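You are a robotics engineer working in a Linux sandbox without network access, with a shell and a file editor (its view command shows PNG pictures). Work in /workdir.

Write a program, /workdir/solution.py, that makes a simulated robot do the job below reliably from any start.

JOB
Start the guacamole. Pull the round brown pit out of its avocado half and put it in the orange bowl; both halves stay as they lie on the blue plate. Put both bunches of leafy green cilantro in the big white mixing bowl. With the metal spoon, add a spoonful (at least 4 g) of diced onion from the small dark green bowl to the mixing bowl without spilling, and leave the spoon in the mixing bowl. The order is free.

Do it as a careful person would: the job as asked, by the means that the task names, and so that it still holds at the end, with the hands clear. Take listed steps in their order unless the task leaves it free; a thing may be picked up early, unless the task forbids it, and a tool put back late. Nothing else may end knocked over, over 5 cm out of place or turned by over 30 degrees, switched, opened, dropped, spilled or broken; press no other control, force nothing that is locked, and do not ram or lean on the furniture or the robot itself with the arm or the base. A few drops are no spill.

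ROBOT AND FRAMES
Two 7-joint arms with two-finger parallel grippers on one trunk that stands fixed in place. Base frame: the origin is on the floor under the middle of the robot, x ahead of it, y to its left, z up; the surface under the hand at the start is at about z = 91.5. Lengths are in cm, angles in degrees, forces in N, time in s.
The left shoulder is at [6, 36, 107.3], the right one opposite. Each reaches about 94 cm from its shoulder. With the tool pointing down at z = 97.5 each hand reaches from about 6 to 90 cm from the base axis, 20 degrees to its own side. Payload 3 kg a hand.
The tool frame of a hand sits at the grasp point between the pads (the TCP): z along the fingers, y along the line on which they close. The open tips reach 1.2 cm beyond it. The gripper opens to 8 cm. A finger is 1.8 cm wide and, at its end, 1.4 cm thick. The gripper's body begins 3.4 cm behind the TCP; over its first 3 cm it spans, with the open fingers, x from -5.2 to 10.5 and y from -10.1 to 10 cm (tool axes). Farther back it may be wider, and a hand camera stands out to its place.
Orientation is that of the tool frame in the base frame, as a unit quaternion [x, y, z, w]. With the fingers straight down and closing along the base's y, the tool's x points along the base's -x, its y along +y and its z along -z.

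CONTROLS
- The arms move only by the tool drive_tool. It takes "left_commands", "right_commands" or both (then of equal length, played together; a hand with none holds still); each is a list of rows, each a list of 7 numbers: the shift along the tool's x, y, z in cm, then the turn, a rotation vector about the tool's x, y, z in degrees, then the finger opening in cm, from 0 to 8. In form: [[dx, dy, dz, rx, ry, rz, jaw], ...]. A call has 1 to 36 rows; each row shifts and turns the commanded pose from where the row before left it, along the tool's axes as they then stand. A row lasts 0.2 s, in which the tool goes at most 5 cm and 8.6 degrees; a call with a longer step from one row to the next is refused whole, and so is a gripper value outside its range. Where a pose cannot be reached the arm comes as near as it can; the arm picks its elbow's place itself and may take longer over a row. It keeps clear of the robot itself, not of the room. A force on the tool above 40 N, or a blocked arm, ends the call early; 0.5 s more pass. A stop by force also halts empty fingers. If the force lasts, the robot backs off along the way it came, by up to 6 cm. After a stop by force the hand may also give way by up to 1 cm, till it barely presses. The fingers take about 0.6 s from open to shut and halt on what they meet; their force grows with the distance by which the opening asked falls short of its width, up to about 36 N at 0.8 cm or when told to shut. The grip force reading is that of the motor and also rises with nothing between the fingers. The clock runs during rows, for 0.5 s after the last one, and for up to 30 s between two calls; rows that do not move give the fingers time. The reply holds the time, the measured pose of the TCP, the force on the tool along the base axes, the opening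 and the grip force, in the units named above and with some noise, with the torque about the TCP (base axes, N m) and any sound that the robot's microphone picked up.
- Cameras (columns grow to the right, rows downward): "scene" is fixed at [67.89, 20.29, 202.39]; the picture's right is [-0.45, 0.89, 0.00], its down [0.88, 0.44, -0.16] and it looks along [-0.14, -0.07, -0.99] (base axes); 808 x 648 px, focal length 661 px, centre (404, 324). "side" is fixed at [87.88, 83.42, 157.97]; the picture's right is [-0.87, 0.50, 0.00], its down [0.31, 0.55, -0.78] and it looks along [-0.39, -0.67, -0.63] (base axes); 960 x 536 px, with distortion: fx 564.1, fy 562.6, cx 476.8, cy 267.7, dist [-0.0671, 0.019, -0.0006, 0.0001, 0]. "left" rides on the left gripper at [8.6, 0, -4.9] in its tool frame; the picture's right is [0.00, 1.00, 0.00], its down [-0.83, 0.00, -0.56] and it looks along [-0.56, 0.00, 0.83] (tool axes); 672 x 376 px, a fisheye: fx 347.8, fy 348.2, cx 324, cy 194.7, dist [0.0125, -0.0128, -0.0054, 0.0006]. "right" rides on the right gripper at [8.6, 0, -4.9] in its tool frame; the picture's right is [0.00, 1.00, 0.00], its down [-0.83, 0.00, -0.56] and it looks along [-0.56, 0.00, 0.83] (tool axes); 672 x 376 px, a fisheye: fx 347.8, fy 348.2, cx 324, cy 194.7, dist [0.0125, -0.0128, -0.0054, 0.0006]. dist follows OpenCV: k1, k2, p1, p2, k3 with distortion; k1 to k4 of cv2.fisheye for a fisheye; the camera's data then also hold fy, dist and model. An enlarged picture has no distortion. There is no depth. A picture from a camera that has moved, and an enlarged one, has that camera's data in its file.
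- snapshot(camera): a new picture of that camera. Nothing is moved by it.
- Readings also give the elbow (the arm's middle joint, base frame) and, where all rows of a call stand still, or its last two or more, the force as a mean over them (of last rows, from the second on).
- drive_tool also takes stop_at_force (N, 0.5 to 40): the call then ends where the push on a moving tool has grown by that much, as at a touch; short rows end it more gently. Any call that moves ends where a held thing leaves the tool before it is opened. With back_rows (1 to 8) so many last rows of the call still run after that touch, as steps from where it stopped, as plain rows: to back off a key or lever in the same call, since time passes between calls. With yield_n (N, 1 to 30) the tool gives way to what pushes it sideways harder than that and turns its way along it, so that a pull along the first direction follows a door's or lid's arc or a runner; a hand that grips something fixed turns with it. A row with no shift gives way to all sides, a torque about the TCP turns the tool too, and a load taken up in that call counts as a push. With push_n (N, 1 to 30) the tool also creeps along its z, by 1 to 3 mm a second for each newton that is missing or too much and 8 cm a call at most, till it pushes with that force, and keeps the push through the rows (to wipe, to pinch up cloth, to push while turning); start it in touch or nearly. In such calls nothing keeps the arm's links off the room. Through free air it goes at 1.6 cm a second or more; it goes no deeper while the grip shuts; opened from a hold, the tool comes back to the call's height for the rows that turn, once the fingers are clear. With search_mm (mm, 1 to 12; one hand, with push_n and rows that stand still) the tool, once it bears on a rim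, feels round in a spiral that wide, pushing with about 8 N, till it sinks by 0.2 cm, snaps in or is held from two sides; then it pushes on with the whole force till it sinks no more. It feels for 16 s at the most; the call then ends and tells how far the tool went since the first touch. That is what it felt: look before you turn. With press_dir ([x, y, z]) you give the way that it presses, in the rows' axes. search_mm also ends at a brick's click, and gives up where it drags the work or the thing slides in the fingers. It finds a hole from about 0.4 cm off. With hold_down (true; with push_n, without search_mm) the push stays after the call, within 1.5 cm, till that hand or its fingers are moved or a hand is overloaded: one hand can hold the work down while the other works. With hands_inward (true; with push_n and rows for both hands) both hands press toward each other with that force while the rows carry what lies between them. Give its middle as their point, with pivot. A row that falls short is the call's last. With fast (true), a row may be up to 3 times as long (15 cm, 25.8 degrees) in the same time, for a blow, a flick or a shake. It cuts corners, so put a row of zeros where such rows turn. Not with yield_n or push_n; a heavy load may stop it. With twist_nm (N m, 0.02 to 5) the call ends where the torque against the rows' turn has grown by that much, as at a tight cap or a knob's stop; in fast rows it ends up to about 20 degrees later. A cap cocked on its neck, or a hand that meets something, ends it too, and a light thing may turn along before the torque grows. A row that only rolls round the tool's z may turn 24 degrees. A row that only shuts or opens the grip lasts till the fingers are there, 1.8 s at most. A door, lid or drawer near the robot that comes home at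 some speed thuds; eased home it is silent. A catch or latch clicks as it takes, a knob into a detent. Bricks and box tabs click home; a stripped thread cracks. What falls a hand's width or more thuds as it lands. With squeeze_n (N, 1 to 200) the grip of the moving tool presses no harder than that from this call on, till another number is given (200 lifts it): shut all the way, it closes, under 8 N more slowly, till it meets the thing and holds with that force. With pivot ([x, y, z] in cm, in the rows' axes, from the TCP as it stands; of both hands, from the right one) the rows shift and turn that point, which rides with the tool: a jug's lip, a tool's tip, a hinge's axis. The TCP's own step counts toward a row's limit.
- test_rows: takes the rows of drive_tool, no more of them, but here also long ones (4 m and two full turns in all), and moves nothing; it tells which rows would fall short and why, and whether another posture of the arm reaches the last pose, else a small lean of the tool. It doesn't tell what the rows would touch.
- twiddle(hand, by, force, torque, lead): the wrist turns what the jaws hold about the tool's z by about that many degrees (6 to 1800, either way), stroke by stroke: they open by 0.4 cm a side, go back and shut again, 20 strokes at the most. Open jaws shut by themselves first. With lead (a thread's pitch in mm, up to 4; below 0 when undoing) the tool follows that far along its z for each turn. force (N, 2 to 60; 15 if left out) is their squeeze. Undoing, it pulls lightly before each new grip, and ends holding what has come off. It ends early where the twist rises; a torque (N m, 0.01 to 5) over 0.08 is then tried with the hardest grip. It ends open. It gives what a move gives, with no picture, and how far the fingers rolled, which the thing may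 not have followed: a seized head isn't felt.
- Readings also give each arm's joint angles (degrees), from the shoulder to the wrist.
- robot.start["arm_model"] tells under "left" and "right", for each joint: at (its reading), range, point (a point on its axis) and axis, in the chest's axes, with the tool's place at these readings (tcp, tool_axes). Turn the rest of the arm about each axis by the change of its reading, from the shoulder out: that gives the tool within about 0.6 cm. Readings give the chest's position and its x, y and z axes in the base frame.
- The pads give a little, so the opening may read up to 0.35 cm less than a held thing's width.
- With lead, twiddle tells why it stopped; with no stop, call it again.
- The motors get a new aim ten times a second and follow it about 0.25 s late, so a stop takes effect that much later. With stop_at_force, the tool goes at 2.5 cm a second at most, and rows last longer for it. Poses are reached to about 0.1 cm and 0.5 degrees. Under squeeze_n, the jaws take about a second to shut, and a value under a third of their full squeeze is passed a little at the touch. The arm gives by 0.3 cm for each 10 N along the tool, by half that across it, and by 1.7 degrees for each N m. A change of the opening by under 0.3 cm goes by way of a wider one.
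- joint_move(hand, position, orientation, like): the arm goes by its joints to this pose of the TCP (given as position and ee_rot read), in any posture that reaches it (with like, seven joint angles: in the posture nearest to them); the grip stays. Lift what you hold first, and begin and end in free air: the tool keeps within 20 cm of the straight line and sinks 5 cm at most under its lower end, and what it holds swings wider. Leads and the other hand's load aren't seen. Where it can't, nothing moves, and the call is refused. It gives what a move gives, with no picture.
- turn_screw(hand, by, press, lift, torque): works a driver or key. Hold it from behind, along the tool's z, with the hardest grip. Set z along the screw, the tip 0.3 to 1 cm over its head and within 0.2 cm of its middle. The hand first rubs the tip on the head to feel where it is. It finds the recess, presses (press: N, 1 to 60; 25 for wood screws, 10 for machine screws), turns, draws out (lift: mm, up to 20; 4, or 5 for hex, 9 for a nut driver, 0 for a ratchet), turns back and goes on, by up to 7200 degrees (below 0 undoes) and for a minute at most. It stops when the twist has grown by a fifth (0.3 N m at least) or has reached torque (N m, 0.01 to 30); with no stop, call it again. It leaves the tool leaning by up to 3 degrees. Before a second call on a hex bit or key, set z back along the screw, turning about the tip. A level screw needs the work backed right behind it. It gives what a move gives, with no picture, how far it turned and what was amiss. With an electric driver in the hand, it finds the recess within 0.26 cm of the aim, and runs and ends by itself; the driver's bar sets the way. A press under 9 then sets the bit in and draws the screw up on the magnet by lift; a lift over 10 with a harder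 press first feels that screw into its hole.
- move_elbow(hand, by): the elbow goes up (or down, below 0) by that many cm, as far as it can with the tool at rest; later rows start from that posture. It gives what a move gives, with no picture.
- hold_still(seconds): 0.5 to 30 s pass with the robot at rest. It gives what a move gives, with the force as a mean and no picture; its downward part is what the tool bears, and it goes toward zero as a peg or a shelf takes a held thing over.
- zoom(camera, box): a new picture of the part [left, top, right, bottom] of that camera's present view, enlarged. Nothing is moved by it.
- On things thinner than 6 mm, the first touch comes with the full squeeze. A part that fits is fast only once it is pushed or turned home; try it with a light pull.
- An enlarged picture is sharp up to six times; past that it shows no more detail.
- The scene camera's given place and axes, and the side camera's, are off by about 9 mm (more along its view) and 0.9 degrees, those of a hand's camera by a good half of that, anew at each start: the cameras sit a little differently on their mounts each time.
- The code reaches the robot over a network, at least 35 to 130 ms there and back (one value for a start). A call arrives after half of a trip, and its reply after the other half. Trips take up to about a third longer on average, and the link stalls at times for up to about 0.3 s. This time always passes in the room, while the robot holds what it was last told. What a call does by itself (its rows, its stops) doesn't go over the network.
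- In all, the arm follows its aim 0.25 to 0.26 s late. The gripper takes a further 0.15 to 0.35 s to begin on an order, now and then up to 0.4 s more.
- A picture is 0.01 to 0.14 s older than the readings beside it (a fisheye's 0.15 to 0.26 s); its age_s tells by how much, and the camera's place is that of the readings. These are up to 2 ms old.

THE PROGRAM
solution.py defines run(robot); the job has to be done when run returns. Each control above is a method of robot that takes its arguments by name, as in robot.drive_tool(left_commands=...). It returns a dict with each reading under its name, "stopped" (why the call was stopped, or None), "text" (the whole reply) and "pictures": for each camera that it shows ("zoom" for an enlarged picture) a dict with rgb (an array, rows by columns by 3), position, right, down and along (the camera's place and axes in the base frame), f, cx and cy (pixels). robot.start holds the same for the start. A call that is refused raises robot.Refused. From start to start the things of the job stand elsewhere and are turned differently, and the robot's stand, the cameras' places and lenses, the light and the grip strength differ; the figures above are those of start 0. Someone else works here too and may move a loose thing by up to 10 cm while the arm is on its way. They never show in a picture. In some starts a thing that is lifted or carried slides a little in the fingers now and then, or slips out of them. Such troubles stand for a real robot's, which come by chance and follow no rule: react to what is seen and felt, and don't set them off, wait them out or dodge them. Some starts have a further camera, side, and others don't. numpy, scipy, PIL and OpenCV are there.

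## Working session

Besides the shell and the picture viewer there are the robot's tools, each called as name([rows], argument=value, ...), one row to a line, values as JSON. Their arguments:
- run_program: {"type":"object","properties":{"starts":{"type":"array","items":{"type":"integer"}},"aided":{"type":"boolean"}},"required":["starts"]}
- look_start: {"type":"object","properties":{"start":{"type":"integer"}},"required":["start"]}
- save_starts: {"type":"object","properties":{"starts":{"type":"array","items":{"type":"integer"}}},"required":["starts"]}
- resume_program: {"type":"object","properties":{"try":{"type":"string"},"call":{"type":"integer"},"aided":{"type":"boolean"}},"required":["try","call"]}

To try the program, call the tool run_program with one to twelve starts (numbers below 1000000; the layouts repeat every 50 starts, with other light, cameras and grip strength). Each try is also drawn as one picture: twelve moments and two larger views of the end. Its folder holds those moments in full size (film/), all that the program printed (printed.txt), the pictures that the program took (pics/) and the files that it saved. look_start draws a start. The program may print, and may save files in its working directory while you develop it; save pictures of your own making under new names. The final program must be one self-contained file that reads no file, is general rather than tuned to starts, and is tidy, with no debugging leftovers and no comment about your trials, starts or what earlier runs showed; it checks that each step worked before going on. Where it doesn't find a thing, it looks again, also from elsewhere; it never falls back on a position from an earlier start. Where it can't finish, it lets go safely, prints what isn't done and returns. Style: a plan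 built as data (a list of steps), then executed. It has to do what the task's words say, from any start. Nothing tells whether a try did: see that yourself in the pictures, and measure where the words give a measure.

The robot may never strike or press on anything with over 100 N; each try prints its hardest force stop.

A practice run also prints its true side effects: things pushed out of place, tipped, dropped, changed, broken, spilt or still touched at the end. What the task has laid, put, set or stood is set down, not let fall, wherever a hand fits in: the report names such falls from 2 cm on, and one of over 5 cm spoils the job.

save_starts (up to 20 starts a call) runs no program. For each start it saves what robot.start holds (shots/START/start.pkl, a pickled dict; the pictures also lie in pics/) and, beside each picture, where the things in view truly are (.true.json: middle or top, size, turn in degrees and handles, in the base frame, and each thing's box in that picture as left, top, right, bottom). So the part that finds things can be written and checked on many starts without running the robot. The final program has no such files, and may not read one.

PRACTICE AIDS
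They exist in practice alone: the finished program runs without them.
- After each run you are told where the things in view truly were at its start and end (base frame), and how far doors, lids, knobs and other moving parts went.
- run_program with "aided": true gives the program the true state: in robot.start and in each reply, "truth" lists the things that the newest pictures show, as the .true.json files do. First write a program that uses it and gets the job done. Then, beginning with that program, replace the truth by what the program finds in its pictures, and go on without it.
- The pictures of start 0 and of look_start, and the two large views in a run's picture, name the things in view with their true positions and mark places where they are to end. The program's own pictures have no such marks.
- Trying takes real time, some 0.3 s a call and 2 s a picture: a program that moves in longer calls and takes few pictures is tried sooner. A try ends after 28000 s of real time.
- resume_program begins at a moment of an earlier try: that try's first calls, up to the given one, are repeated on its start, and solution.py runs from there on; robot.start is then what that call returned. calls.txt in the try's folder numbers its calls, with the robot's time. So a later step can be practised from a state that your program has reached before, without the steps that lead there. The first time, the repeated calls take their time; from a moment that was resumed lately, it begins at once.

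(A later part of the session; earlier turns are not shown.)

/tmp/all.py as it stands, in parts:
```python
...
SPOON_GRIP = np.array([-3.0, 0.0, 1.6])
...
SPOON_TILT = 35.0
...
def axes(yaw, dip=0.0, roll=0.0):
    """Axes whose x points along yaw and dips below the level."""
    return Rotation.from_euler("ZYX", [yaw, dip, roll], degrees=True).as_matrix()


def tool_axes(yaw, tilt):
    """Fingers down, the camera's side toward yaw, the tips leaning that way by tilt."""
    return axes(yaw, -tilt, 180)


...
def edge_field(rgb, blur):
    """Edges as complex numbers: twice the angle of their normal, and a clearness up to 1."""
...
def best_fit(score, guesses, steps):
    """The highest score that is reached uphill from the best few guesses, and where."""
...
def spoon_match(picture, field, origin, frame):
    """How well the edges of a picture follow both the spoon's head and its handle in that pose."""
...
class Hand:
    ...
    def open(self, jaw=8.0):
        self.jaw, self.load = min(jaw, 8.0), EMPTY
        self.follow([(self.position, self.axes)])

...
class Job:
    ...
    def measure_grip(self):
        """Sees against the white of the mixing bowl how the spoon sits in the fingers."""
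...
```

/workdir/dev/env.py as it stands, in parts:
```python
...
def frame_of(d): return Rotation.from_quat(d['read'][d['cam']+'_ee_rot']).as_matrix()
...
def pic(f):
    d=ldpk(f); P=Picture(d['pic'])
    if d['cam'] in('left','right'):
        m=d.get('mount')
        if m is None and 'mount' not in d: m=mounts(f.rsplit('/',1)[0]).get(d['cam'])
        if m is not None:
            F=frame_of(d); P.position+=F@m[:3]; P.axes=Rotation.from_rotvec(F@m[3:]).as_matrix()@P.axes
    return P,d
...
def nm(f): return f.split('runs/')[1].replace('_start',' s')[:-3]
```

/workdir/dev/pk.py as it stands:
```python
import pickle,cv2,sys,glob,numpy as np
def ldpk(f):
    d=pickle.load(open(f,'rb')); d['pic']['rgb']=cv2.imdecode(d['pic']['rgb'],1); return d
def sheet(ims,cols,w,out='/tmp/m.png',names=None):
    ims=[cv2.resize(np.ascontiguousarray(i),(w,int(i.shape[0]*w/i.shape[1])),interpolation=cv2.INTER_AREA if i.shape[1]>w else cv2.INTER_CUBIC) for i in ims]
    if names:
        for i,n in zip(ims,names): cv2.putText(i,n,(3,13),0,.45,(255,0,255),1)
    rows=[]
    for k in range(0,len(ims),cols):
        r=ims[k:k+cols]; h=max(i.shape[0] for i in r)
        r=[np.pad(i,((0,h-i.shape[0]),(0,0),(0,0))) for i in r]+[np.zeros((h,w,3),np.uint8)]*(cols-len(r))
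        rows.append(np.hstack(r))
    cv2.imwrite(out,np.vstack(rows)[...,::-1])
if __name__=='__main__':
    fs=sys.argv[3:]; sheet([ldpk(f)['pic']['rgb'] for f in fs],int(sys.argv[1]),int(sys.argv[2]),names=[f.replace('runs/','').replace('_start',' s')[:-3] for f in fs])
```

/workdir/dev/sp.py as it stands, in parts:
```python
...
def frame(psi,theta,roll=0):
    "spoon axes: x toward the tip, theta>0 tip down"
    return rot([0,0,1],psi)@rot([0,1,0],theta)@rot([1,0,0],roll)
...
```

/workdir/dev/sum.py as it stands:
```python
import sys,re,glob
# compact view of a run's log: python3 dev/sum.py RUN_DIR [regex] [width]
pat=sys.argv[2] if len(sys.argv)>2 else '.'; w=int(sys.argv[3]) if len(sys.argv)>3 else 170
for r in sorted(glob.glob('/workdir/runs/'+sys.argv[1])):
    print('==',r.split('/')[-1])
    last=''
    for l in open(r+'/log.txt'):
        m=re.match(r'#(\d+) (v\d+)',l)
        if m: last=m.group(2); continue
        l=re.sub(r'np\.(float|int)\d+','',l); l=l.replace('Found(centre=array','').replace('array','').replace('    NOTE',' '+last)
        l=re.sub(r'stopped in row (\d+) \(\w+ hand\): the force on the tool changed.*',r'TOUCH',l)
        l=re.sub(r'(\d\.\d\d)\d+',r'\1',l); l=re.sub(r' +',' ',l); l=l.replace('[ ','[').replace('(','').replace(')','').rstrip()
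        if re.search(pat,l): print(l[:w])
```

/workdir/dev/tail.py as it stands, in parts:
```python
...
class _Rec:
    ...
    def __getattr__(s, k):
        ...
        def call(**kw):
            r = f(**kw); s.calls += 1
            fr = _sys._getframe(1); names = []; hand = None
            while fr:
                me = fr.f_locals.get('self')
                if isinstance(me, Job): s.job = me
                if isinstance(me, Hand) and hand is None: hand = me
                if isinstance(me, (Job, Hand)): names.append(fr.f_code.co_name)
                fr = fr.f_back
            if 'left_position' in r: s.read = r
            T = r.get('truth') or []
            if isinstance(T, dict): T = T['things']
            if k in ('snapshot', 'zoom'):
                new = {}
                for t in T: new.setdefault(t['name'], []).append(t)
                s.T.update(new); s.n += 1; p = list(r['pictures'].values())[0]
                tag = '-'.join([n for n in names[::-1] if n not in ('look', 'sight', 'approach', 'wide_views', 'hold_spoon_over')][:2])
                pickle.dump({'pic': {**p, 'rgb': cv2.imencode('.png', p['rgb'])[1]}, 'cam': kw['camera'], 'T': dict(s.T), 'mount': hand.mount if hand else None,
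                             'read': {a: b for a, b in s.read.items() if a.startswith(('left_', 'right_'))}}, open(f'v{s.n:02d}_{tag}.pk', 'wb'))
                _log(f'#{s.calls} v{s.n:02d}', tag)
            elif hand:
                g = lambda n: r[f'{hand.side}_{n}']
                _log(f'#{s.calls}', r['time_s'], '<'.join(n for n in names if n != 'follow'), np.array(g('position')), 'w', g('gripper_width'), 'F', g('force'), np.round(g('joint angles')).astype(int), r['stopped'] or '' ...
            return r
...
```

View /tmp/m.png

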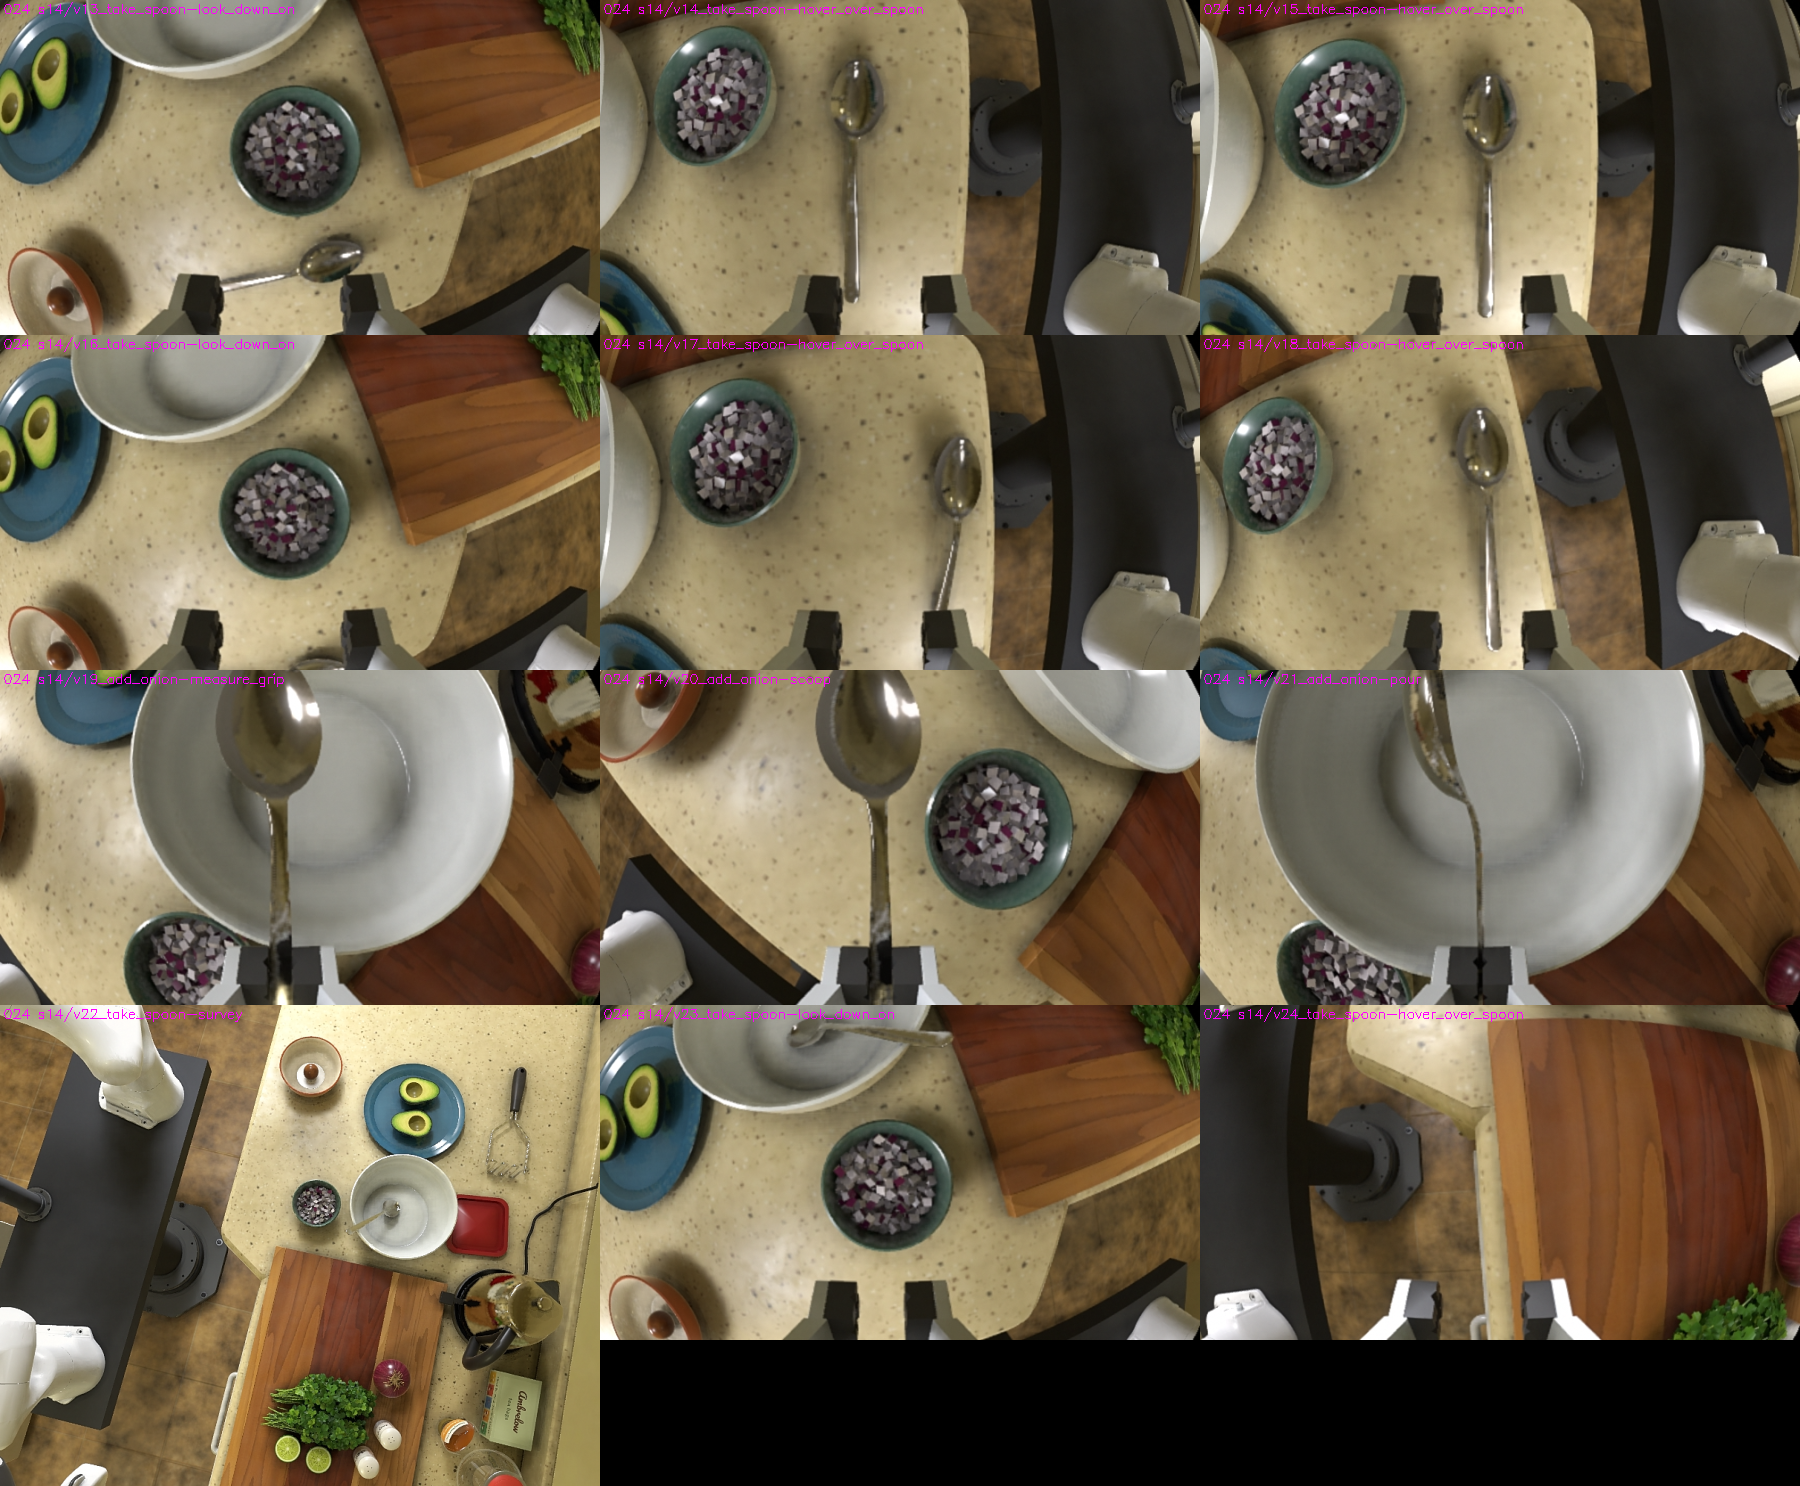

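```bash
cd /workdir && for s in 15 21; do cat runs/024_start$s/printed.txt; python3 dev/sum.py 024_start$s 'spoon|add_onion| grip|onion' 150 | head -48; done
```

```text
Trouble with a spoonful of onion and the spoon in the mixing bowl: the fingers shut to 0.0 cm on the spoon.
Trouble with a spoonful of onion and the spoon in the mixing bowl: the spoon is no longer in the fingers.
Trouble with a spoonful of onion and the spoon in the mixing bowl: the left hand can't reach [ 51. -18. 105.].
Trouble with a spoonful of onion and the spoon in the mixing bowl: the left hand can't reach [ 51. -18. 105.].
Not done: a spoonful of onion and the spoon in the mixing bowl.
== 024_start15
 v01 onion bowl [58.28, 15.48, 91.5 ], yaw=0.0 [0.80]
 v01 spoon [45.23, 15.44, 91.5 ], yaw=70.17 [0.73]
#24 47.8 grip<take_pit [77.09 35.16 96.26] w 3.12 F [0.0, 0.1, 3.7] [3 34 -3 85 2 60 -83]
#25 48.5 grip<take_pit [77.09 35.16 96.25] w 3.12 F [-1.1, 0.0, 4.4] [3 34 -3 85 2 60 -83]
#39 72.0 travel<approach<look_down_on<take_spoon [53.9 16.23 110.6 ] w 4.48 F [0.8, 0.3, -1.3] [31 -19 -9 145 -24 22 -150]
 v12 onion bowl [58.35, 14.87, 91.5 ], yaw=0.0 [0.81]
#41 76.4 travel<approach<hover_over_spoon<take_spoon [44.36 12.41 105.13] w 3.01 F [-0.7, 0.9, -0.2] [17 -8 26 131 -30 73 -54]
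 v13 spoon [45.08, 14.67, 91.5 ], yaw=70.76 [0.68]
#43 79.8 travel<lower_onto_spoon<take_spoon [44.05 11.86 98.46] w 3.01 F [0.8, 0.1, 0.8] [17 -1 27 134 -34 67 -46]
#44 80.7 settle<lower_onto_spoon<take_spoon [44.15 11.86 98.66] w 3.01 F [0.4, 0.2, -0.1] [17 -2 26 134 -34 67 -47]
#45 84.1 move<lower<lower_onto_spoon<take_spoon [44.17 11.82 93.2 ] w 3.01 F [-0.1, 0.2, 0.4] [17 5 26 135 -39 62 -40]
#46 85.2 grip<take_spoon [44.18 11.82 93.2 ] w 0.0 F [-1.2, 0.0, 0.3] [17 5 26 135 -39 62 -40]
#47 86.0 grip<take_spoon [44.18 11.82 93.2 ] w 0.0 F [0.3, 0.6, 0.1] [17 5 26 135 -39 62 -40]
#48 87.2 open<grip<take_spoon [44.18 11.82 93.2 ] w 3.01 F [0.0, 0.2, 0.4] [17 5 26 135 -39 62 -40]
#51 94.2 travel<approach<look_down_on<take_spoon [54.16 15.74 110.82] w 4.52 F [0.2, -0.1, -0.3] [29 -18 -7 145 -22 21 -151]
 v14 onion bowl [58.37, 14.88, 91.5 ], yaw=0.0 [0.80]
#53 98.7 travel<approach<hover_over_spoon<take_spoon [44.36 11.6 105.18] w 3.01 F [-0.5, 0.2, 0.7] [16 -7 28 130 -30 75 -53]
 v15 spoon [48.53, 9.75, 91.5 ], yaw=68.87 [0.44]
#55 101.5 move<rise<travel<approach<hover_over_spoon<take_spoon [44.28 11.56 109.51] w 3.01 F [0.7, 0.2, 0.6] [16 -10 28 126 -28 79 -57]
#56 103.5 travel<approach<hover_over_spoon<take_spoon [47.44 6.75 105.15] w 3.01 F [0.9, -0.7, 0.1] [17 3 30 119 -33 78 -51]
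 v16 spoon [48.42, 9.75, 91.5 ], yaw=67.84 [0.63]
#58 106.7 travel<lower_onto_spoon<take_spoon [47.39 6.69 98.79] w 3.01 F [0.4, 0.0, -0.4] [17 8 29 123 -38 72 -46]
#59 107.6 settle<lower_onto_spoon<take_spoon [47.27 7.02 98.62] w 3.01 F [-0.5, 1.0, -0.1] [17 8 29 124 -38 70 -46]
#60 111.0 move<lower<lower_onto_spoon<take_spoon [47.35 7.12 93.19] w 3.01 F [-0.1, 0.1, -0.1] [18 14 28 125 -42 66 -41]
#61 112.1 grip<take_spoon [47.36 7.12 93.18] w 0.81 F [0.6, -0.3, -0.6] [18 14 28 125 -42 66 -41]
#62 112.9 grip<take_spoon [47.36 7.12 93.18] w 0.81 F [0.6, 0.0, -0.5] [18 14 28 125 -42 66 -41]
#63 115.0 move<rise<travel<approach<hold_spoon_over<measure_grip<add_onion [47.3 7.33 105.39] w 0.84 F [0.1, 2.0, -0.1] [17 1 29 121 -33 76 -53]
#64 118.4 travel<approach<hold_spoon_over<measure_grip<add_onion [68.26 8.89 105.77] w 0.81 F [-0.4, -0.1, -1.0] [10 19 23 102 -50 56 -86]
 v17 grip [-0.34 -6.53] [[-0.34, -6.53, -0.03], 0.45]
#66 122.5 travel<approach<hold_spoon_over<scoop<add_onion [50.34 18.33 105.6 ] w 0.81 F [0.1, 0.1, -0.5] [4 -17 23 143 -28 42 -98]
 v18 onion bowl [58.44, 14.68, 91.5 ], yaw=0.0 [0.74]
#68 124.6 move<sweep<scoop<add_onion [50.32 8.95 105.77] w 0.81 F [0.5, -0.5, -2.3] [7 -8 30 132 -30 50 -88]
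#69 128.3 sweep<scoop<add_onion [52.11 10.29 107.45] w 0.81 F [0.2, 1.8, -0.7] [5 7 16 110 25 83 -131]
#70 135.2 sweep<scoop<add_onion [50.59 9.08 97. ] w 0.2 F [-1.0, -0.4, 1.5] [16 2 21 135 -48 44 -71]
#71 138.2 scoop<add_onion [50.44 9.06 96.88] w 0.2 F [0.9, 0.6, -1.1] [16 2 22 136 -48 44 -71]
#72 140.5 move<scoop<add_onion [50.74 9.08 103.43] w 0.2 F [-0.2, 0.1, 0.1] [16 -5 22 133 -39 49 -80]
#73 145.3 travel<approach<hold_spoon_over<pour<add_onion [69.32 8.67 103.41] w 0.2 F [0.6, -0.9, -0.2] [14 22 17 100 -45 53 -89]
#77 153.4 travel<park<wide_views<survey<take_spoon [34.96 48.41 126.23] w 1.68 F [-0.2, 0.0, -0.3] [-17 -42 -4 128 -2 94 -20]
 v20 spoon [49.98, -15.09, 91.5 ], yaw=102.24 [0.46]
#79 164.2 travel<approach<look_down_on<take_spoon [54.16 15.82 110.59] w 1.68 F [0.1, -0.1, 0.0] [34 -18 -12 145 -25 21 -150]
 v21 onion bowl [58.1 , 14.66, 91.5 ], yaw=0.0 [0.80]
#81 169.7 travel<approach<hover_over_spoon<take_spoon [47.61 -14.23 107.92] w 2.99 F [0.6, 0.3, 0.1] [53 60 12 23 -26 130 -27] ['left hand out of reac
#84 176.6 travel<approach<look_down_on<take_spoon [54.02 15.55 110.57] w 4.47 F [0.7, 0.1, 0.2] [30 -18 -8 145 -22 21 -152]
 v22 onion bowl [58.08, 14.66, 91.5 ], yaw=0.0 [0.81]
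#86 181.9 travel<approach<hover_over_spoon<take_spoon [47.48 -14.37 107.68] w 2.99 F [0.0, 0.8, 0.6] [51 59 16 25 -29 129 -26] ['left hand out of reac
#113 226.4 grip<take_bunch [68.68 -24.23 97.52] w 5.01 F [-0.4, 0.3, -0.2] [6 14 1 128 -37 4 -140]
#114 227.2 grip<take_bunch [68.68 -24.23 97.52] w 5.01 F [0.4, 0.1, -0.2] [6 14 1 128 -37 4 -140]
Trouble with a spoonful of onion and the spoon in the mixing bowl: the fingers shut to 0.0 cm on the spoon.
Trouble with a spoonful of onion and the spoon in the mixing bowl: the spoon is no longer in the fingers.
Trouble with a spoonful of onion and the spoon in the mixing bowl: the left hand can't reach [ 82.  22. 105.].
Trouble with a spoonful of onion and the spoon in the mixing bowl: the left hand can't reach [ 82.  22. 105.].
Not done: a spoonful of onion and the spoon in the mixing bowl.
== 024_start21
 v01 onion bowl [60.19, 6.5 , 91.5 ], yaw=0.0 [0.80]
 v01 spoon [50.2 , 16.57, 91.5 ], yaw=264.14 [0.75]
#26 51.2 grip<take_pit [76.97 30.18 96.3 ] w 3.18 F [-0.2, 0.4, 3.4] [0 35 6 84 -4 61 -72]
#27 52.0 grip<take_pit [76.96 30.18 96.31] w 3.14 F [-0.7, 1.1, 3.8] [0 35 6 84 -4 61 -72]
#41 76.5 travel<approach<look_down_on<take_spoon [56.17 7.87 110.57] w 4.54 F [-0.6, -0.3, 0.3] [29 -9 0 136 -18 21 -154]
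 v13 onion bowl [59.44, 6.93, 91.5 ], yaw=0.0 [0.80]
#43 84.6 travel<approach<hover_over_spoon<take_spoon [51.16 18.6 109.66] w 3.05 F [0.7, -0.5, -0.6] [11 -4 -2 121 32 80 57]
#44 87.0 travel<approach<hover_over_spoon<take_spoon [50.65 19.67 105.16] w 3.05 F [0.5, 0.0, 0.1] [10 -11 -1 137 42 59 70]
 v14 spoon [49.28, 16.81, 91.5 ], yaw=265.14 [0.53]
#46 90.3 travel<lower_onto_spoon<take_spoon [49.64 19.89 98.66] w 3.05 F [0.1, 0.0, -0.1] [11 -7 0 142 47 52 63]
#47 91.4 settle<lower_onto_spoon<take_spoon [49.55 19.79 98.66] w 3.05 F [0.6, -0.6, 1.0] [11 -7 0 143 47 51 63]
#48 94.8 move<lower<lower_onto_spoon<take_spoon [49.51 19.82 93.1 ] w 3.05 F [0.1, 0.4, -0.3] [12 0 0 144 53 45 56]
#49 96.2 grip<take_spoon [49.5 19.82 93.11] w 0.0 F [-0.1, 0.0, -0.4] [12 0 0 144 53 45 56]
#50 97.0 grip<take_spoon [49.5 19.82 93.11] w 0.0 F [0.1, 0.5, -0.4] [12 0 0 144 53 45 56]
#51 98.2 open<grip<take_spoon [49.5 19.82 93.11] w 3.0 F [0.4, -0.5, -0.4] [12 0 0 144 53 45 56]
#54 109.4 travel<approach<look_down_on<take_spoon [54.78 9.34 110.53] w 4.5 F [0.5, -0.3, -0.3] [22 -10 9 134 -36 34 -114]
#55 111.4 travel<approach<look_down_on<take_spoon [55.25 8.33 110.55] w 4.5 F [-0.3, -1.4, -0.5] [30 -10 -1 138 -18 20 -154]
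 v15 onion bowl [59.43, 6.91, 91.5 ], yaw=0.0 [0.81]
#57 119.6 travel<approach<hover_over_spoon<take_spoon [50.02 18.81 109.58] w 3.0 F [0.8, 0.1, 0.4] [9 -7 0 124 33 79 57]
#58 122.1 travel<approach<hover_over_spoon<take_spoon [49.49 19.84 105.08] w 3.0 F [1.0, 0.1, 1.2] [8 -14 2 140 43 58 70]
 v16 spoon [44.73, 21.87, 91.5 ], yaw=265.37 [0.47]
#60 125.0 move<rise<travel<approach<hover_over_spoon<take_spoon [49.49 19.85 109.45] w 3.0 F [-1.2, -0.8, 0.2] [7 -17 2 137 40 63 74]
#61 127.0 travel<approach<hover_over_spoon<take_spoon [44.85 24.84 105.04] w 3.0 F [0.0, 0.5, 0.2] [4 -23 -2 148 40 62 67]
 v17 spoon [44.46, 21.74, 91.5 ], yaw=267.99 [0.47]
#63 129.9 move<rise<travel<turn_spoon_round<take_spoon [44.88 24.88 109.47] w 3.0 F [-0.3, 0.3, 0.3] [4 -26 -2 145 37 68 71]
#64 132.9 travel<turn_spoon_round<take_spoon [44.36 20.93 104.36] w 3.0 F [0.0, -0.3, 0.1] [-1 -23 21 146 10 57 102]
#65 134.6 travel<lower_onto_spoon<turn_spoon_round<take_spoon [44.32 20.99 99.13] w 3.0 F [-0.9, 0.2, 0.2] [-1 -18 23 150 10 48 102]
#66 135.6 settle<lower_onto_spoon<turn_spoon_round<take_spoon [44.45 20.87 99.13] w 3.0 F [0.0, -0.5, 0.5] [-1 -18 23 150 10 48 102]
#67 139.0 move<lower<lower_onto_spoon<turn_spoon_round<take_spoon [44.55 20.95 93.74] w 3.0 F [-0.8, -1.1, -0.5] [-2 -11 24 152 7 38 104]
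#68 140.4 grip<turn_spoon_round<take_spoon [44.55 20.94 93.75] w 0.54 F [-0.1, 0.1, 0.5] [-2 -11 25 152 7 38 105]
#69 141.2 grip<turn_spoon_round<take_spoon [44.55 20.94 93.75] w 0.54 F [0.3, -0.5, -0.1] [-2 -11 25 152 7 38 105]
#70 142.9 move<rise<travel<turn_spoon_round<take_spoon [44.52 20.9 101.05] w 0.54 F [-0.3, 0.2, 0.4] [-1 -20 23 148 9 51 102]
#71 149.7 travel<turn_spoon_round<take_spoon [44.49 22.54 96.69] w 0.54 F [0.7, -0.3, -0.7] [24 -15 -5 152 -2 42 -71]
#72 153.1 move<lower<turn_spoon_round<take_spoon [44.6 22.54 93.75] w 0.54 F [-0.9, -0.5, -0.3] [24 -11 -5 154 -2 37 -71] TOUCH
#73 154.3 open<turn_spoon_round<take_spoon [44.6 22.54 93.74] w 3.06 F [0.2, 0.3, -1.4] [24 -11 -5 154 -2 37 -71]
#74 156.3 move<rise<travel<approach<hover_over_spoon<take_spoon [44.71 22.44 109.52] w 3.06 F [-0.4, -0.2, -0.1] [24 -25 -4 141 -2 64 -71]
#75 159.3 travel<approach<hover_over_spoon<take_spoon [44.37 18.71 105.02] w 3.06 F [0.6, -0.3, -0.2] [24 -9 12 132 -27 79 -46]
 v18 spoon [44.57, 21.58, 91.5 ], yaw=87.44 [0.64]
#77 162.9 travel<lower_onto_spoon<take_spoon [44.41 18.52 98.56] w 3.06 F [-0.3, 0.7, -0.7] [23 -3 13 136 -30 71 -41]
#78 163.9 settle<lower_onto_spoon<take_spoon [44.49 18.58 98.64] w 3.06 F [-0.5, 0.5, -0.2] [23 -4 12 137 -30 70 -41]
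#79 167.3 move<lower<lower_onto_spoon<take_spoon [44.48 18.58 93.09] w 3.06 F [-0.3, -0.4, 0.1] [23 2 12 138 -33 64 -36]
#80 168.6 grip<take_spoon [44.49 18.57 93.09] w 0.89 F [0.0, 0.1, -0.7] [23 2 12 138 -33 64 -36]
#81 169.4 grip<take_spoon [44.49 18.58 93.08] w 0.89 F [0.4, 0.1, 0.6] [23 2 12 138 -33 64 -36]
#82 171.6 move<rise<travel<approach<hold_spoon_over<measure_grip<add_onion [44.47 18.59 105.58] w 0.89 F [-0.2, -0.6, -0.8] [23 -10 13 132 -27 79 -47]
#83 175.6 travel<approach<hold_spoon_over<measure_grip<add_onion [69.14 3.58 106.02] w 0.89 F [0.1, 0.0, -0.8] [22 23 14 95 -46 56 -90]
 v19 grip [0.4 8.41] [[0.4 , 8.41, -0.05], 0.54]
#85 179.6 travel<approach<hold_spoon_over<scoop<add_onion [51.01 10.4 105.89] w 0.89 F [-1.3, -0.3, 0.1] [23 -9 16 136 -54 50 -74]Exception ignored on flushing sys.stdout:
BrokenPipeError: [Errno 32] Broken pipe
```

```bash
cd /workdir && ls runs/02[34]_start*/v*measure_grip.pk | awk -F/ '!s[$2]++' > /tmp/l.txt; python3 dev/pk.py 4 480 $(cat /tmp/l.txt); python3 dev/sum.py '02[34]_start*' 'grip<take_spoon|v[0-9]+ grip' 110
```

```text
== 023_start1
#51 96.7 grip<take_spoon [41.98 15.91 93.16] w 0.9 F [-0.2, 0.8, -0.3] [13 -11 12 158 69 34 61]
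#52 97.5 grip<take_spoon [41.98 15.9 93.16] w 0.9 F [-0.3, 0.1, 0.8] [13 -11 12 158 69 34 61]
 v16 grip [0.08 0. ] [[0.08, 0. , 0. ], 0.75]
 v21 grip [0.06 -0.2 ] [[0.06, -0.2 , 0.02], 0.76]
== 023_start13
#50 98.2 grip<take_spoon [42.45 -14.02 93.14] w 0.87 F [0.5, -0.2, -0.7] [-21 17 62 128 -31 80 -12]
#51 99.0 grip<take_spoon [42.45 -14.02 93.14] w 0.87 F [-0.2, -0.3, -0.8] [-21 17 62 128 -31 80 -12]
 v15 grip [-0.23 -0.96] [[-0.23, -0.96, -0.09], 0.56]
 v21 grip [-0.27 -1.37] [[-0.27, -1.37, -0.13], 0.58]
 v27 grip [-0.27 2.65] [[-0.27, 2.65, -0.08], 0.60]
== 023_start4
#51 96.2 grip<take_spoon [49.13 15.91 93.1 ] w 0.88 F [-0.1, -0.6, -0.5] [15 0 3 145 59 39 61]
#52 97.0 grip<take_spoon [49.14 15.91 93.1 ] w 0.88 F [0.4, -0.6, 0.0] [15 0 3 145 59 39 61]
 v16 grip [-0.33 7.12] [[-0.33, 7.12, -0.06], 0.67]
 v21 grip [-0.86 9.74] [[-0.86, 9.74, -0.07], 0.66]
== 023_start6
#67 129.1 grip<take_spoon [38.77 7.36 93.1 ] w 0.89 F [0.3, -0.3, 0.1] [27 2 25 139 -39 60 -41]
#68 129.9 grip<take_spoon [38.77 7.36 93.1 ] w 0.89 F [0.0, 0.4, -0.5] [27 2 25 139 -39 60 -41]
 v17 grip [-0.08 0.8 ] [[-0.08, 0.8 , -0.04], 0.70]
 v22 grip [-0.04 2.5 ] [[-0.04, 2.5 , -0.02], 0.72]
== 024_start11
#50 92.0 grip<take_spoon [45.34 3.81 93.12] w 0.89 F [-0.3, 0.8, -0.6] [24 15 26 122 -40 69 -38]
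#51 92.8 grip<take_spoon [45.34 3.81 93.12] w 0.89 F [-0.3, 0.0, 0.0] [24 15 26 122 -40 69 -38]
 v16 grip [-0.05 -1.11] [[-0.05, -1.11, -0.04], 0.65]
 v21 grip [-0.03 -0.73] [[-0.03, -0.73, -0.02], 0.71]
== 024_start12
#47 96.3 grip<take_spoon [46.29 16.47 93.21] w 0.84 F [0.4, -0.2, 0.4] [8 -1 9 144 50 49 51]
#48 97.2 grip<take_spoon [46.29 16.47 93.2 ] w 0.84 F [-0.2, 0.6, 0.2] [8 -1 9 144 50 49 51]
 v14 grip [-0.18 -0.75] [[-0.18, -0.75, -0.07], 0.71]
 v19 grip [-0.09 -0.84] [[-0.09, -0.84, -0.06], 0.72]
 v24 grip [-0.02 -0.21] [[-0.02, -0.21, -0.05], 0.74]
== 024_start14
#52 97.9 grip<take_spoon [44.03 21.04 93.02] w 0.01 F [-0.6, -0.3, -0.9] [-4 -10 17 154 60 44 54]
#53 98.7 grip<take_spoon [44.03 21.04 93.02] w 0.01 F [-0.6, 0.3, -0.8] [-4 -10 17 154 60 44 54]
#54 99.8 open<grip<take_spoon [44.03 21.04 93.02] w 3.0 F [0.1, 0.1, 0.0] [-4 -10 17 154 60 44 54]
#69 137.4 grip<take_spoon [39.66 23.08 93.11] w 0.84 F [0.3, -0.4, 0.3] [-5 -16 15 160 56 50 49]
#70 138.2 grip<take_spoon [39.66 23.08 93.11] w 0.84 F [-0.4, 0.5, -0.2] [-5 -16 15 160 56 50 49]
 v19 grip [-0.16 -6.77] [[-0.16, -6.77, 0.01], 0.37]
== 024_start15
#46 85.2 grip<take_spoon [44.18 11.82 93.2 ] w 0.0 F [-1.2, 0.0, 0.3] [17 5 26 135 -39 62 -40]
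#47 86.0 grip<take_spoon [44.18 11.82 93.2 ] w 0.0 F [0.3, 0.6, 0.1] [17 5 26 135 -39 62 -40]
#48 87.2 open<grip<take_spoon [44.18 11.82 93.2 ] w 3.01 F [0.0, 0.2, 0.4] [17 5 26 135 -39 62 -40]
#61 112.1 grip<take_spoon [47.36 7.12 93.18] w 0.81 F [0.6, -0.3, -0.6] [18 14 28 125 -42 66 -41]
#62 112.9 grip<take_spoon [47.36 7.12 93.18] w 0.81 F [0.6, 0.0, -0.5] [18 14 28 125 -42 66 -41]
 v17 grip [-0.34 -6.53] [[-0.34, -6.53, -0.03], 0.45]
== 024_start16
#51 97.1 grip<take_spoon [40.22 23.12 93.12] w 0.82 F [-0.2, -0.2, 0.3] [-3 -19 16 164 66 42 56]
#52 97.9 grip<take_spoon [40.22 23.12 93.12] w 0.82 F [0.2, 0.1, -0.1] [-3 -19 16 164 66 42 56]
 v16 grip [-0.51 -1.45] [[-0.51, -1.45, -0.03], 0.70]
 v21 grip [-0.44 -1.06] [[-0.44, -1.06, 0.04], 0.74]
 v26 grip [-0.5 -1.69] [[-0.5 , -1.69, 0.04], 0.73]
== 024_start17
#51 96.0 grip<take_spoon [49.69 30.66 93.05] w 0.9 F [0.5, -0.1, 0.2] [-5 1 1 140 41 57 45]
#52 96.8 grip<take_spoon [49.69 30.66 93.05] w 0.9 F [0.2, 0.0, 0.1] [-5 1 1 140 41 57 45]
 v16 grip [0.09 -1.06] [[0.09, -1.06, 0.1 ], 0.70]
 v21 grip [0.16 -0.63] [[0.16, -0.63, 0.06], 0.70]
== 024_start18
#50 91.2 grip<take_spoon [42.65 18.24 93.16] w 0.84 F [0.0, -0.2, 0.0] [8 2 29 139 -30 66 -33]
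#51 92.0 grip<take_spoon [42.65 18.24 93.15] w 0.84 F [-0.3, 0.4, -0.3] [8 2 29 139 -30 66 -33]
 v16 grip [-0.18 -0. ] [[-0.18, -0. , -0.15], 0.49]
 v21 grip [-0.24 -1.5 ] [[-0.24, -1.5 , -0.1 ], 0.63]
 v26 grip [-0.17 -2.23] [[-0.17, -2.23, -0.07], 0.71]
== 024_start19
#51 98.3 grip<take_spoon [43.26 20.9 93.03] w 0.85 F [0.5, -0.1, 0.3] [9 -9 4 154 54 45 54]
#52 99.1 grip<take_spoon [43.26 20.9 93.03] w 0.85 F [0.2, 0.3, 1.1] [9 -9 4 154 54 45 54]
 v16 grip [0.05 1.37] [[0.05, 1.37, 0.01], 0.70]
 v21 grip [-0.42 -0.16] [[-0.42, -0.16, -0.01], 0.73]
== 024_start21
#49 96.2 grip<take_spoon [49.5 19.82 93.11] w 0.0 F [-0.1, 0.0, -0.4] [12 0 0 144 53 45 56]
#50 97.0 grip<take_spoon [49.5 19.82 93.11] w 0.0 F [0.1, 0.5, -0.4] [12 0 0 144 53 45 56]
#51 98.2 open<grip<take_spoon [49.5 19.82 93.11] w 3.0 F [0.4, -0.5, -0.4] [12 0 0 144 53 45 56]
#80 168.6 grip<take_spoon [44.49 18.57 93.09] w 0.89 F [0.0, 0.1, -0.7] [23 2 12 138 -33 64 -36]
#81 169.4 grip<take_spoon [44.49 18.58 93.08] w 0.89 F [0.4, 0.1, 0.6] [23 2 12 138 -33 64 -36]
 v19 grip [0.4 8.41] [[0.4 , 8.41, -0.05], 0.54]
 v24 grip [-0.19 -7.05] [[-0.19, -7.05, 0.07], 0.48]
== 024_start5
#50 97.7 grip<take_spoon [42.77 -18.89 93.13] w 0.91 F [-0.6, 0.2, -0.6] [-64 -52 94 133 27 76 -62]
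#51 98.4 grip<take_spoon [42.77 -18.89 93.13] w 0.91 F [0.4, -0.1, 0.2] [-64 -52 94 133 27 76 -62]
 v15 grip [0.19 2.01] [[0.19, 2.01, -0.01], 0.51]
 v20 grip [0.15 -0. ] [[0.15, -0. , 0.02], 0.55]
== 024_start8
#51 97.3 grip<take_spoon [37.01 18.46 93.16] w 0.87 F [-0.1, -0.1, 0.1] [0 -22 22 166 70 42 57]
#52 98.0 grip<take_spoon [37.01 18.46 93.16] w 0.87 F [0.0, 0.1, -0.3] [0 -22 22 166 70 42 57]
 v16 grip [-0.32 -4.87] [[-0.32, -4.87, -0.06], 0.52]
 v21 grip [-0.17 -0.03] [[-0.17, -0.03, -0.07], 0.67]
== 024_start9
#51 98.3 grip<take_spoon [46.82 26.25 93.13] w 0.85 F [0.0, 0.8, -0.1] [0 -2 3 145 42 56 44]
#52 99.2 grip<take_spoon [46.82 26.25 93.13] w 0.85 F [0.7, 0.0, -0.3] [0 -2 3 145 42 56 44]
 v16 grip [-0.06 -1.48] [[-0.06, -1.48, -0.09], 0.62]
 v21 grip [-0.09 -1.55] [[-0.09, -1.55, -0.05], 0.67]
```

View /tmp/m.png

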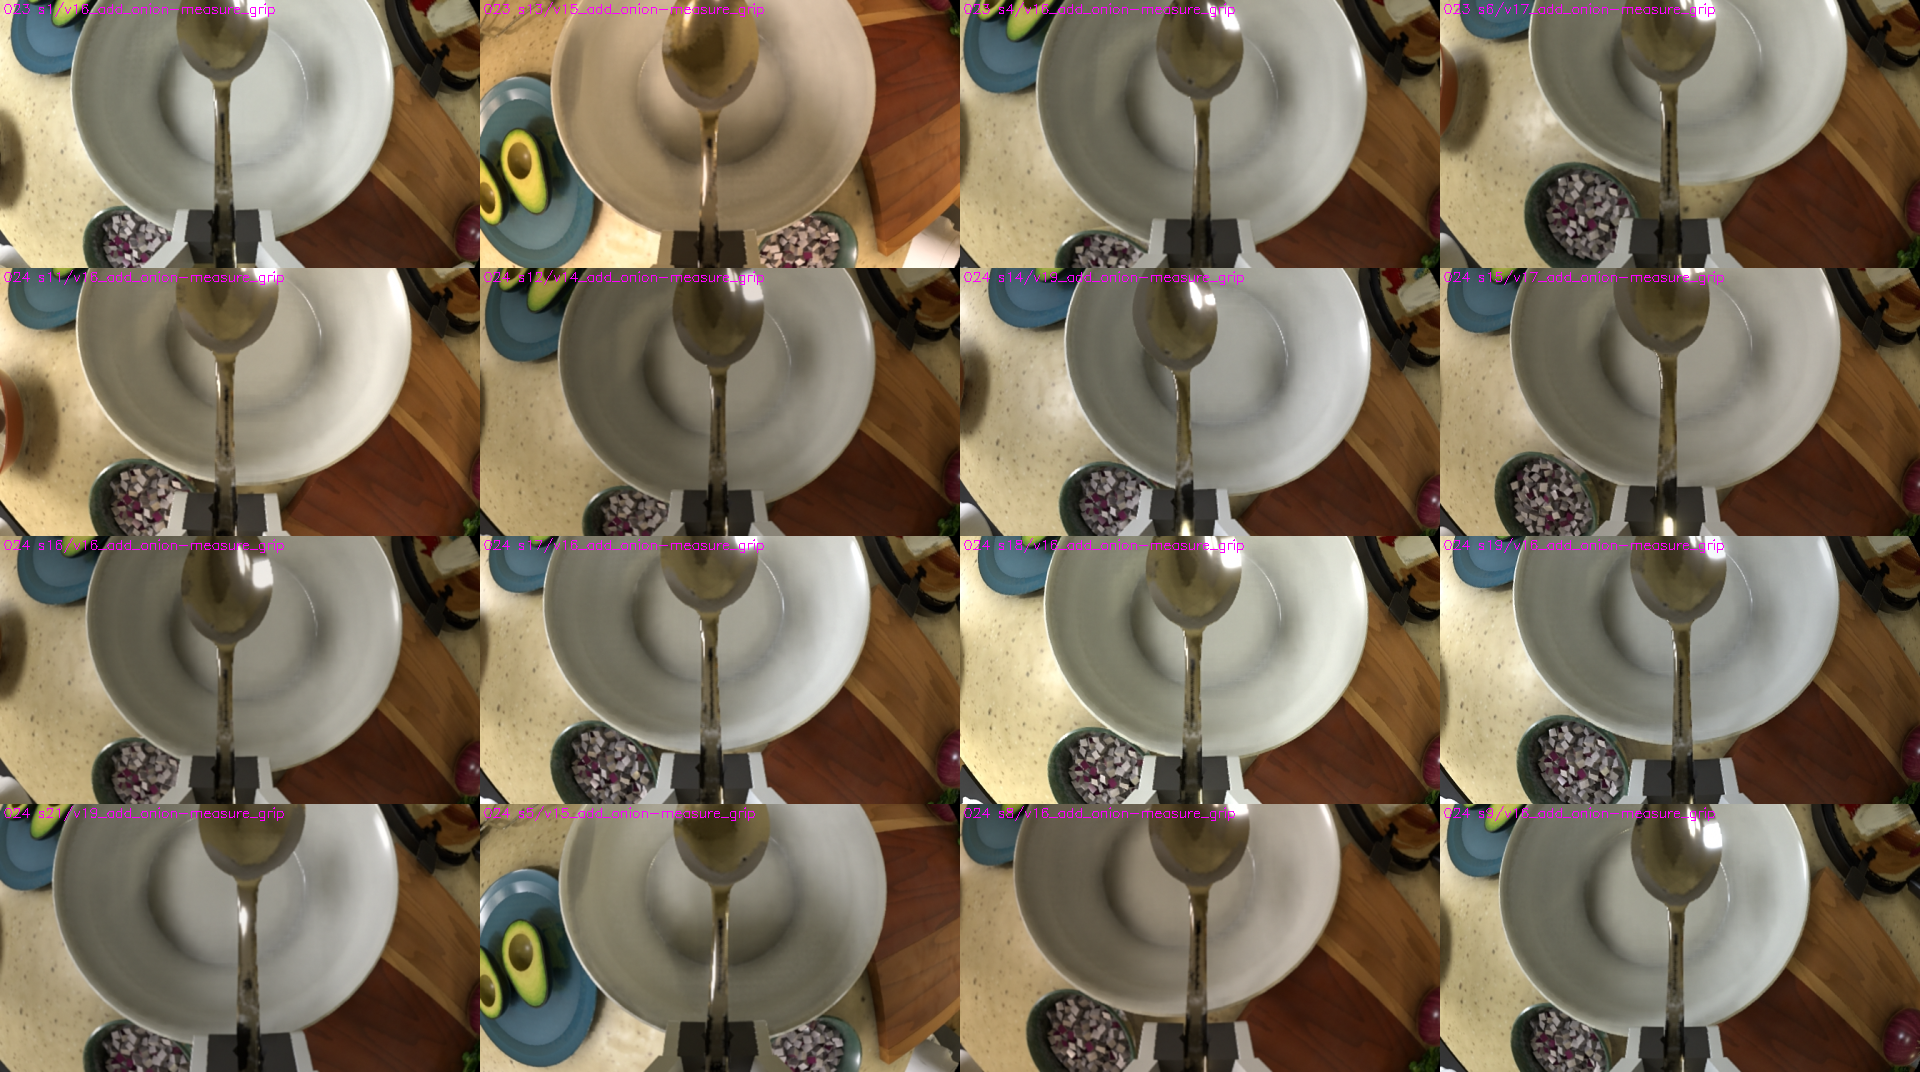

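```bash
cd /workdir && python3 dev/sum.py 024_start21 'add_onion|v[0-9]+ grip|onion area' 150; python3 dev/pk.py 4 480 runs/024_start21/v1[89]*.pk runs/024_start21/v2[0-7]*.pk runs/024_start15/v1[6-9]*.pk
cat > /tmp/roll.py <<'E'
exec(open('/workdir/dev/env.py').read())
def grip5(picture, position, frame):
    field = edge_field(picture.rgb, 1.3)
    def match(g):
        slide,dip,across,roll=g
        level = frame @ tool_axes(0, SPOON_TILT).T @ axes(0, dip)@axes(0,-9)@axes(0,0,roll)@axes(0,9)
        origin = position + frame[:,1]*-across + level @ ([slide, 0, -0.65] - (SPOON_GRIP-[0,0,0.65])) + (frame @ tool_axes(0, SPOON_TILT).T @ axes(0, dip)-level)@[0,0,-0.65]+level@[0,0,0]
        origin = position + frame @ tool_axes(0, SPOON_TILT).T @ axes(0, dip)@[0,across,-0.65] + level@([slide,0,0.65]-SPOON_GRIP)
        return spoon_match(picture, field, origin, level) - 0.002*abs(dip)-0.001*abs(roll)
    return best_fit(match, product(np.arange(-1.5,1.6,0.25), np.arange(-15,21,2.5),(-0.12,0,0.12),(-30,-15,0,15,30)),[0.1,1,0.05,4])
for f in sorted(glob.glob('/workdir/runs/02[34]_start*/v*measure_grip.pk')):
    P,d=pic(f); g,s=grip5(P,np.array(d['read']['left_position']),frame_of(d)); print(nm(f)[:14],g,round(s,2),d['read']['left_gripper_width'])
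E
python3 /tmp/roll.py
```

```text
== 024_start21
#82 171.6 move<rise<travel<approach<hold_spoon_over<measure_grip<add_onion [44.47 18.59 105.58] w 0.89 F [-0.2, -0.6, -0.8] [23 -10 13 132 -27 79 -47]
#83 175.6 travel<approach<hold_spoon_over<measure_grip<add_onion [69.14 3.58 106.02] w 0.89 F [0.1, 0.0, -0.8] [22 23 14 95 -46 56 -90]
 v19 grip [0.4 8.41] [[0.4 , 8.41, -0.05], 0.54]
#85 179.6 travel<approach<hold_spoon_over<scoop<add_onion [51.01 10.4 105.89] w 0.89 F [-1.3, -0.3, 0.1] [23 -9 16 136 -54 50 -74]
#87 181.9 move<sweep<scoop<add_onion [50.29 1.02 105.92] w 0.89 F [-0.3, -0.1, 0.1] [28 2 21 124 -53 59 -69]
#88 185.8 sweep<scoop<add_onion [52.59 2.53 108.44] w 0.89 F [-0.2, 0.7, 0.0] [18 8 13 106 14 74 -121]
#89 192.8 sweep<scoop<add_onion [50.51 1.14 97.19] w 0.89 F [-0.7, -0.3, -0.2] [36 10 13 126 -64 56 -56]
#90 195.8 scoop<add_onion [50.6 1.21 97.25] w 0.89 F [-0.6, -0.2, 0.3] [36 10 13 126 -64 56 -56]
#91 198.3 move<scoop<add_onion [50.71 1.32 103.59] w 0.9 F [0.2, -0.4, -0.8] [35 4 14 125 -58 59 -64]
#92 202.9 travel<approach<hold_spoon_over<pour<add_onion [68.18 3.74 103.61] w 0.89 F [0.2, -0.4, -1.8] [30 22 6 101 -60 53 -76]
#94 204.0 move<sweep<pour<add_onion [67.38 3.7 103.67] w 0.89 F [-0.6, 0.3, -0.1] [30 21 6 103 -60 53 -76]
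#95 210.1 sweep<pour<add_onion [70.38 5.62 106.76] w 0.89 F [0.6, -0.3, -0.3] [8 44 22 55 2 94 -122]
#96 213.5 sweep<pour<add_onion [67.1 3.52 105.99] w 0.89 F [0.0, -0.3, -0.1] [27 20 10 101 -56 55 -80]
#97 215.9 travel<approach<hold_spoon_over<measure_onion<add_onion [67.95 13.03 105.94] w 0.89 F [0.6, -0.4, -0.3] [20 12 6 112 -57 46 -84]
 v23 onion area 0.0 []
#100 219.0 travel<approach<hold_spoon_over<measure_grip<add_onion [68.23 3. 105.93] w 0.89 F [-0.8, 0.4, 0.2] [27 22 10 98 -55 55 -81]
 v24 grip [-0.19 -7.05] [[-0.19, -7.05, 0.07], 0.48]
#102 223.0 travel<approach<hold_spoon_over<scoop<add_onion [51.62 10.68 105.86] w 0.89 F [-0.4, -0.3, -0.9] [23 -8 12 134 -33 47 -92]
#104 225.3 move<sweep<scoop<add_onion [50.9 1.38 105.88] w 0.89 F [-0.5, 0.9, -0.7] [27 1 17 122 -34 54 -84]
#105 229.1 sweep<scoop<add_onion [52.9 2.63 107.84] w 0.89 F [-0.9, -0.7, -0.2] [16 14 12 100 25 84 -127]
#106 236.1 sweep<scoop<add_onion [51.22 1.47 97.14] w 0.21 F [-0.2, 1.1, 0.0] [35 9 9 126 -45 47 -72]
#107 239.1 scoop<add_onion [51.21 1.55 97.16] w 0.21 F [-0.2, 0.4, -0.8] [34 9 10 126 -46 46 -72]
#108 241.5 move<scoop<add_onion [51.2 1.54 103.57] w 0.21 F [0.1, 0.1, -0.8] [34 3 11 124 -40 52 -79]
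#109 246.1 travel<approach<hold_spoon_over<pour<add_onion [68.75 3.91 103.61] w 0.21 F [0.5, 0.2, 0.3] [30 23 2 97 -38 51 -94]
023 s1/v16_add [ 0.08 -0.05  0.01 -0.62] 0.76 0.9
023 s1/v21_lea [ 0.06 -0.29  0.02 -0.37] 0.77 0.9
023 s13/v15_ad [1. 0. 0. 0.] 0.0 7.99
023 s13/v21_ad [1. 0. 0. 0.] 0.0 7.99
023 s13/v27_le [1. 0. 0. 0.] 0.0 7.99
023 s4/v16_add [-0.33  7.01 -0.06  1.7 ] 0.69 0.82
023 s4/v21_lea [-0.9   9.28 -0.07  1.81] 0.69 0.78
023 s6/v17_add [-0.08  0.76 -0.05  2.08] 0.73 0.88
023 s6/v22_lea [-0.04  2.55 -0.03  1.49] 0.75 0.88
024 s11/v16_ad [-0.04 -2.09 -0.04  1.59] 0.67 0.89
024 s11/v21_le [-0.03 -0.75 -0.02  0.31] 0.72 0.89
024 s12/v14_ad [-0.19 -0.7  -0.06 -1.9 ] 0.73 0.84
024 s12/v19_ad [-0.09 -0.79 -0.06 -1.23] 0.74 0.87
024 s12/v24_le [-0.01 -0.13 -0.05 -0.57] 0.75 0.87
024 s14/v19_ad [ 0.08  0.51 -0.01 14.38] 0.61 0.84
024 s15/v17_ad [-0.19  0.29 -0.05 11.14] 0.65 0.81
024 s16/v16_ad [-0.5  -1.39 -0.02 -1.71] 0.72 0.82
024 s16/v21_ad [-0.44 -1.01  0.04 -0.35] 0.74 0.83
024 s16/v26_le [-0.5  -1.62  0.04  0.37] 0.73 0.83
024 s17/v16_ad [ 0.06 -1.33  0.09  1.77] 0.73 0.9
024 s17/v21_le [ 0.15 -0.56  0.04  1.14] 0.71 0.91
024 s18/v16_ad [-0.25 -1.5  -0.1  -5.88] 0.65 0.84
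024 s18/v21_ad [-0.17 -2.04 -0.07 -3.46] 0.7 0.84
024 s18/v26_le [-0.16 -2.54 -0.06 -1.35] 0.73 0.84
024 s19/v16_ad [ 0.02  1.31 -0.01  2.68] 0.75 0.85
024 s19/v21_le [-0.44 -0.53 -0.02  2.06] 0.77 0.8
024 s21/v19_ad [ -0.04   0.37   0.04 -11.95] 0.69 0.89
024 s21/v24_ad [  0.02   1.25   0.04 -12.66] 0.7 0.89
024 s5/v15_add [1. 0. 0. 0.] 0.0 7.99
024 s5/v20_lea [1. 0. 0. 0.] 0.0 7.99
024 s8/v16_add [-0.14 -0.55 -0.05 -6.26] 0.7 0.87
024 s8/v21_lea [-0.15 -0.08 -0.05 -3.41] 0.73 0.87
024 s9/v16_add [-0.1  -1.62 -0.06 -4.16] 0.71 0.85
024 s9/v21_lea [-0.12 -1.56 -0.02 -3.13] 0.72 0.87
```

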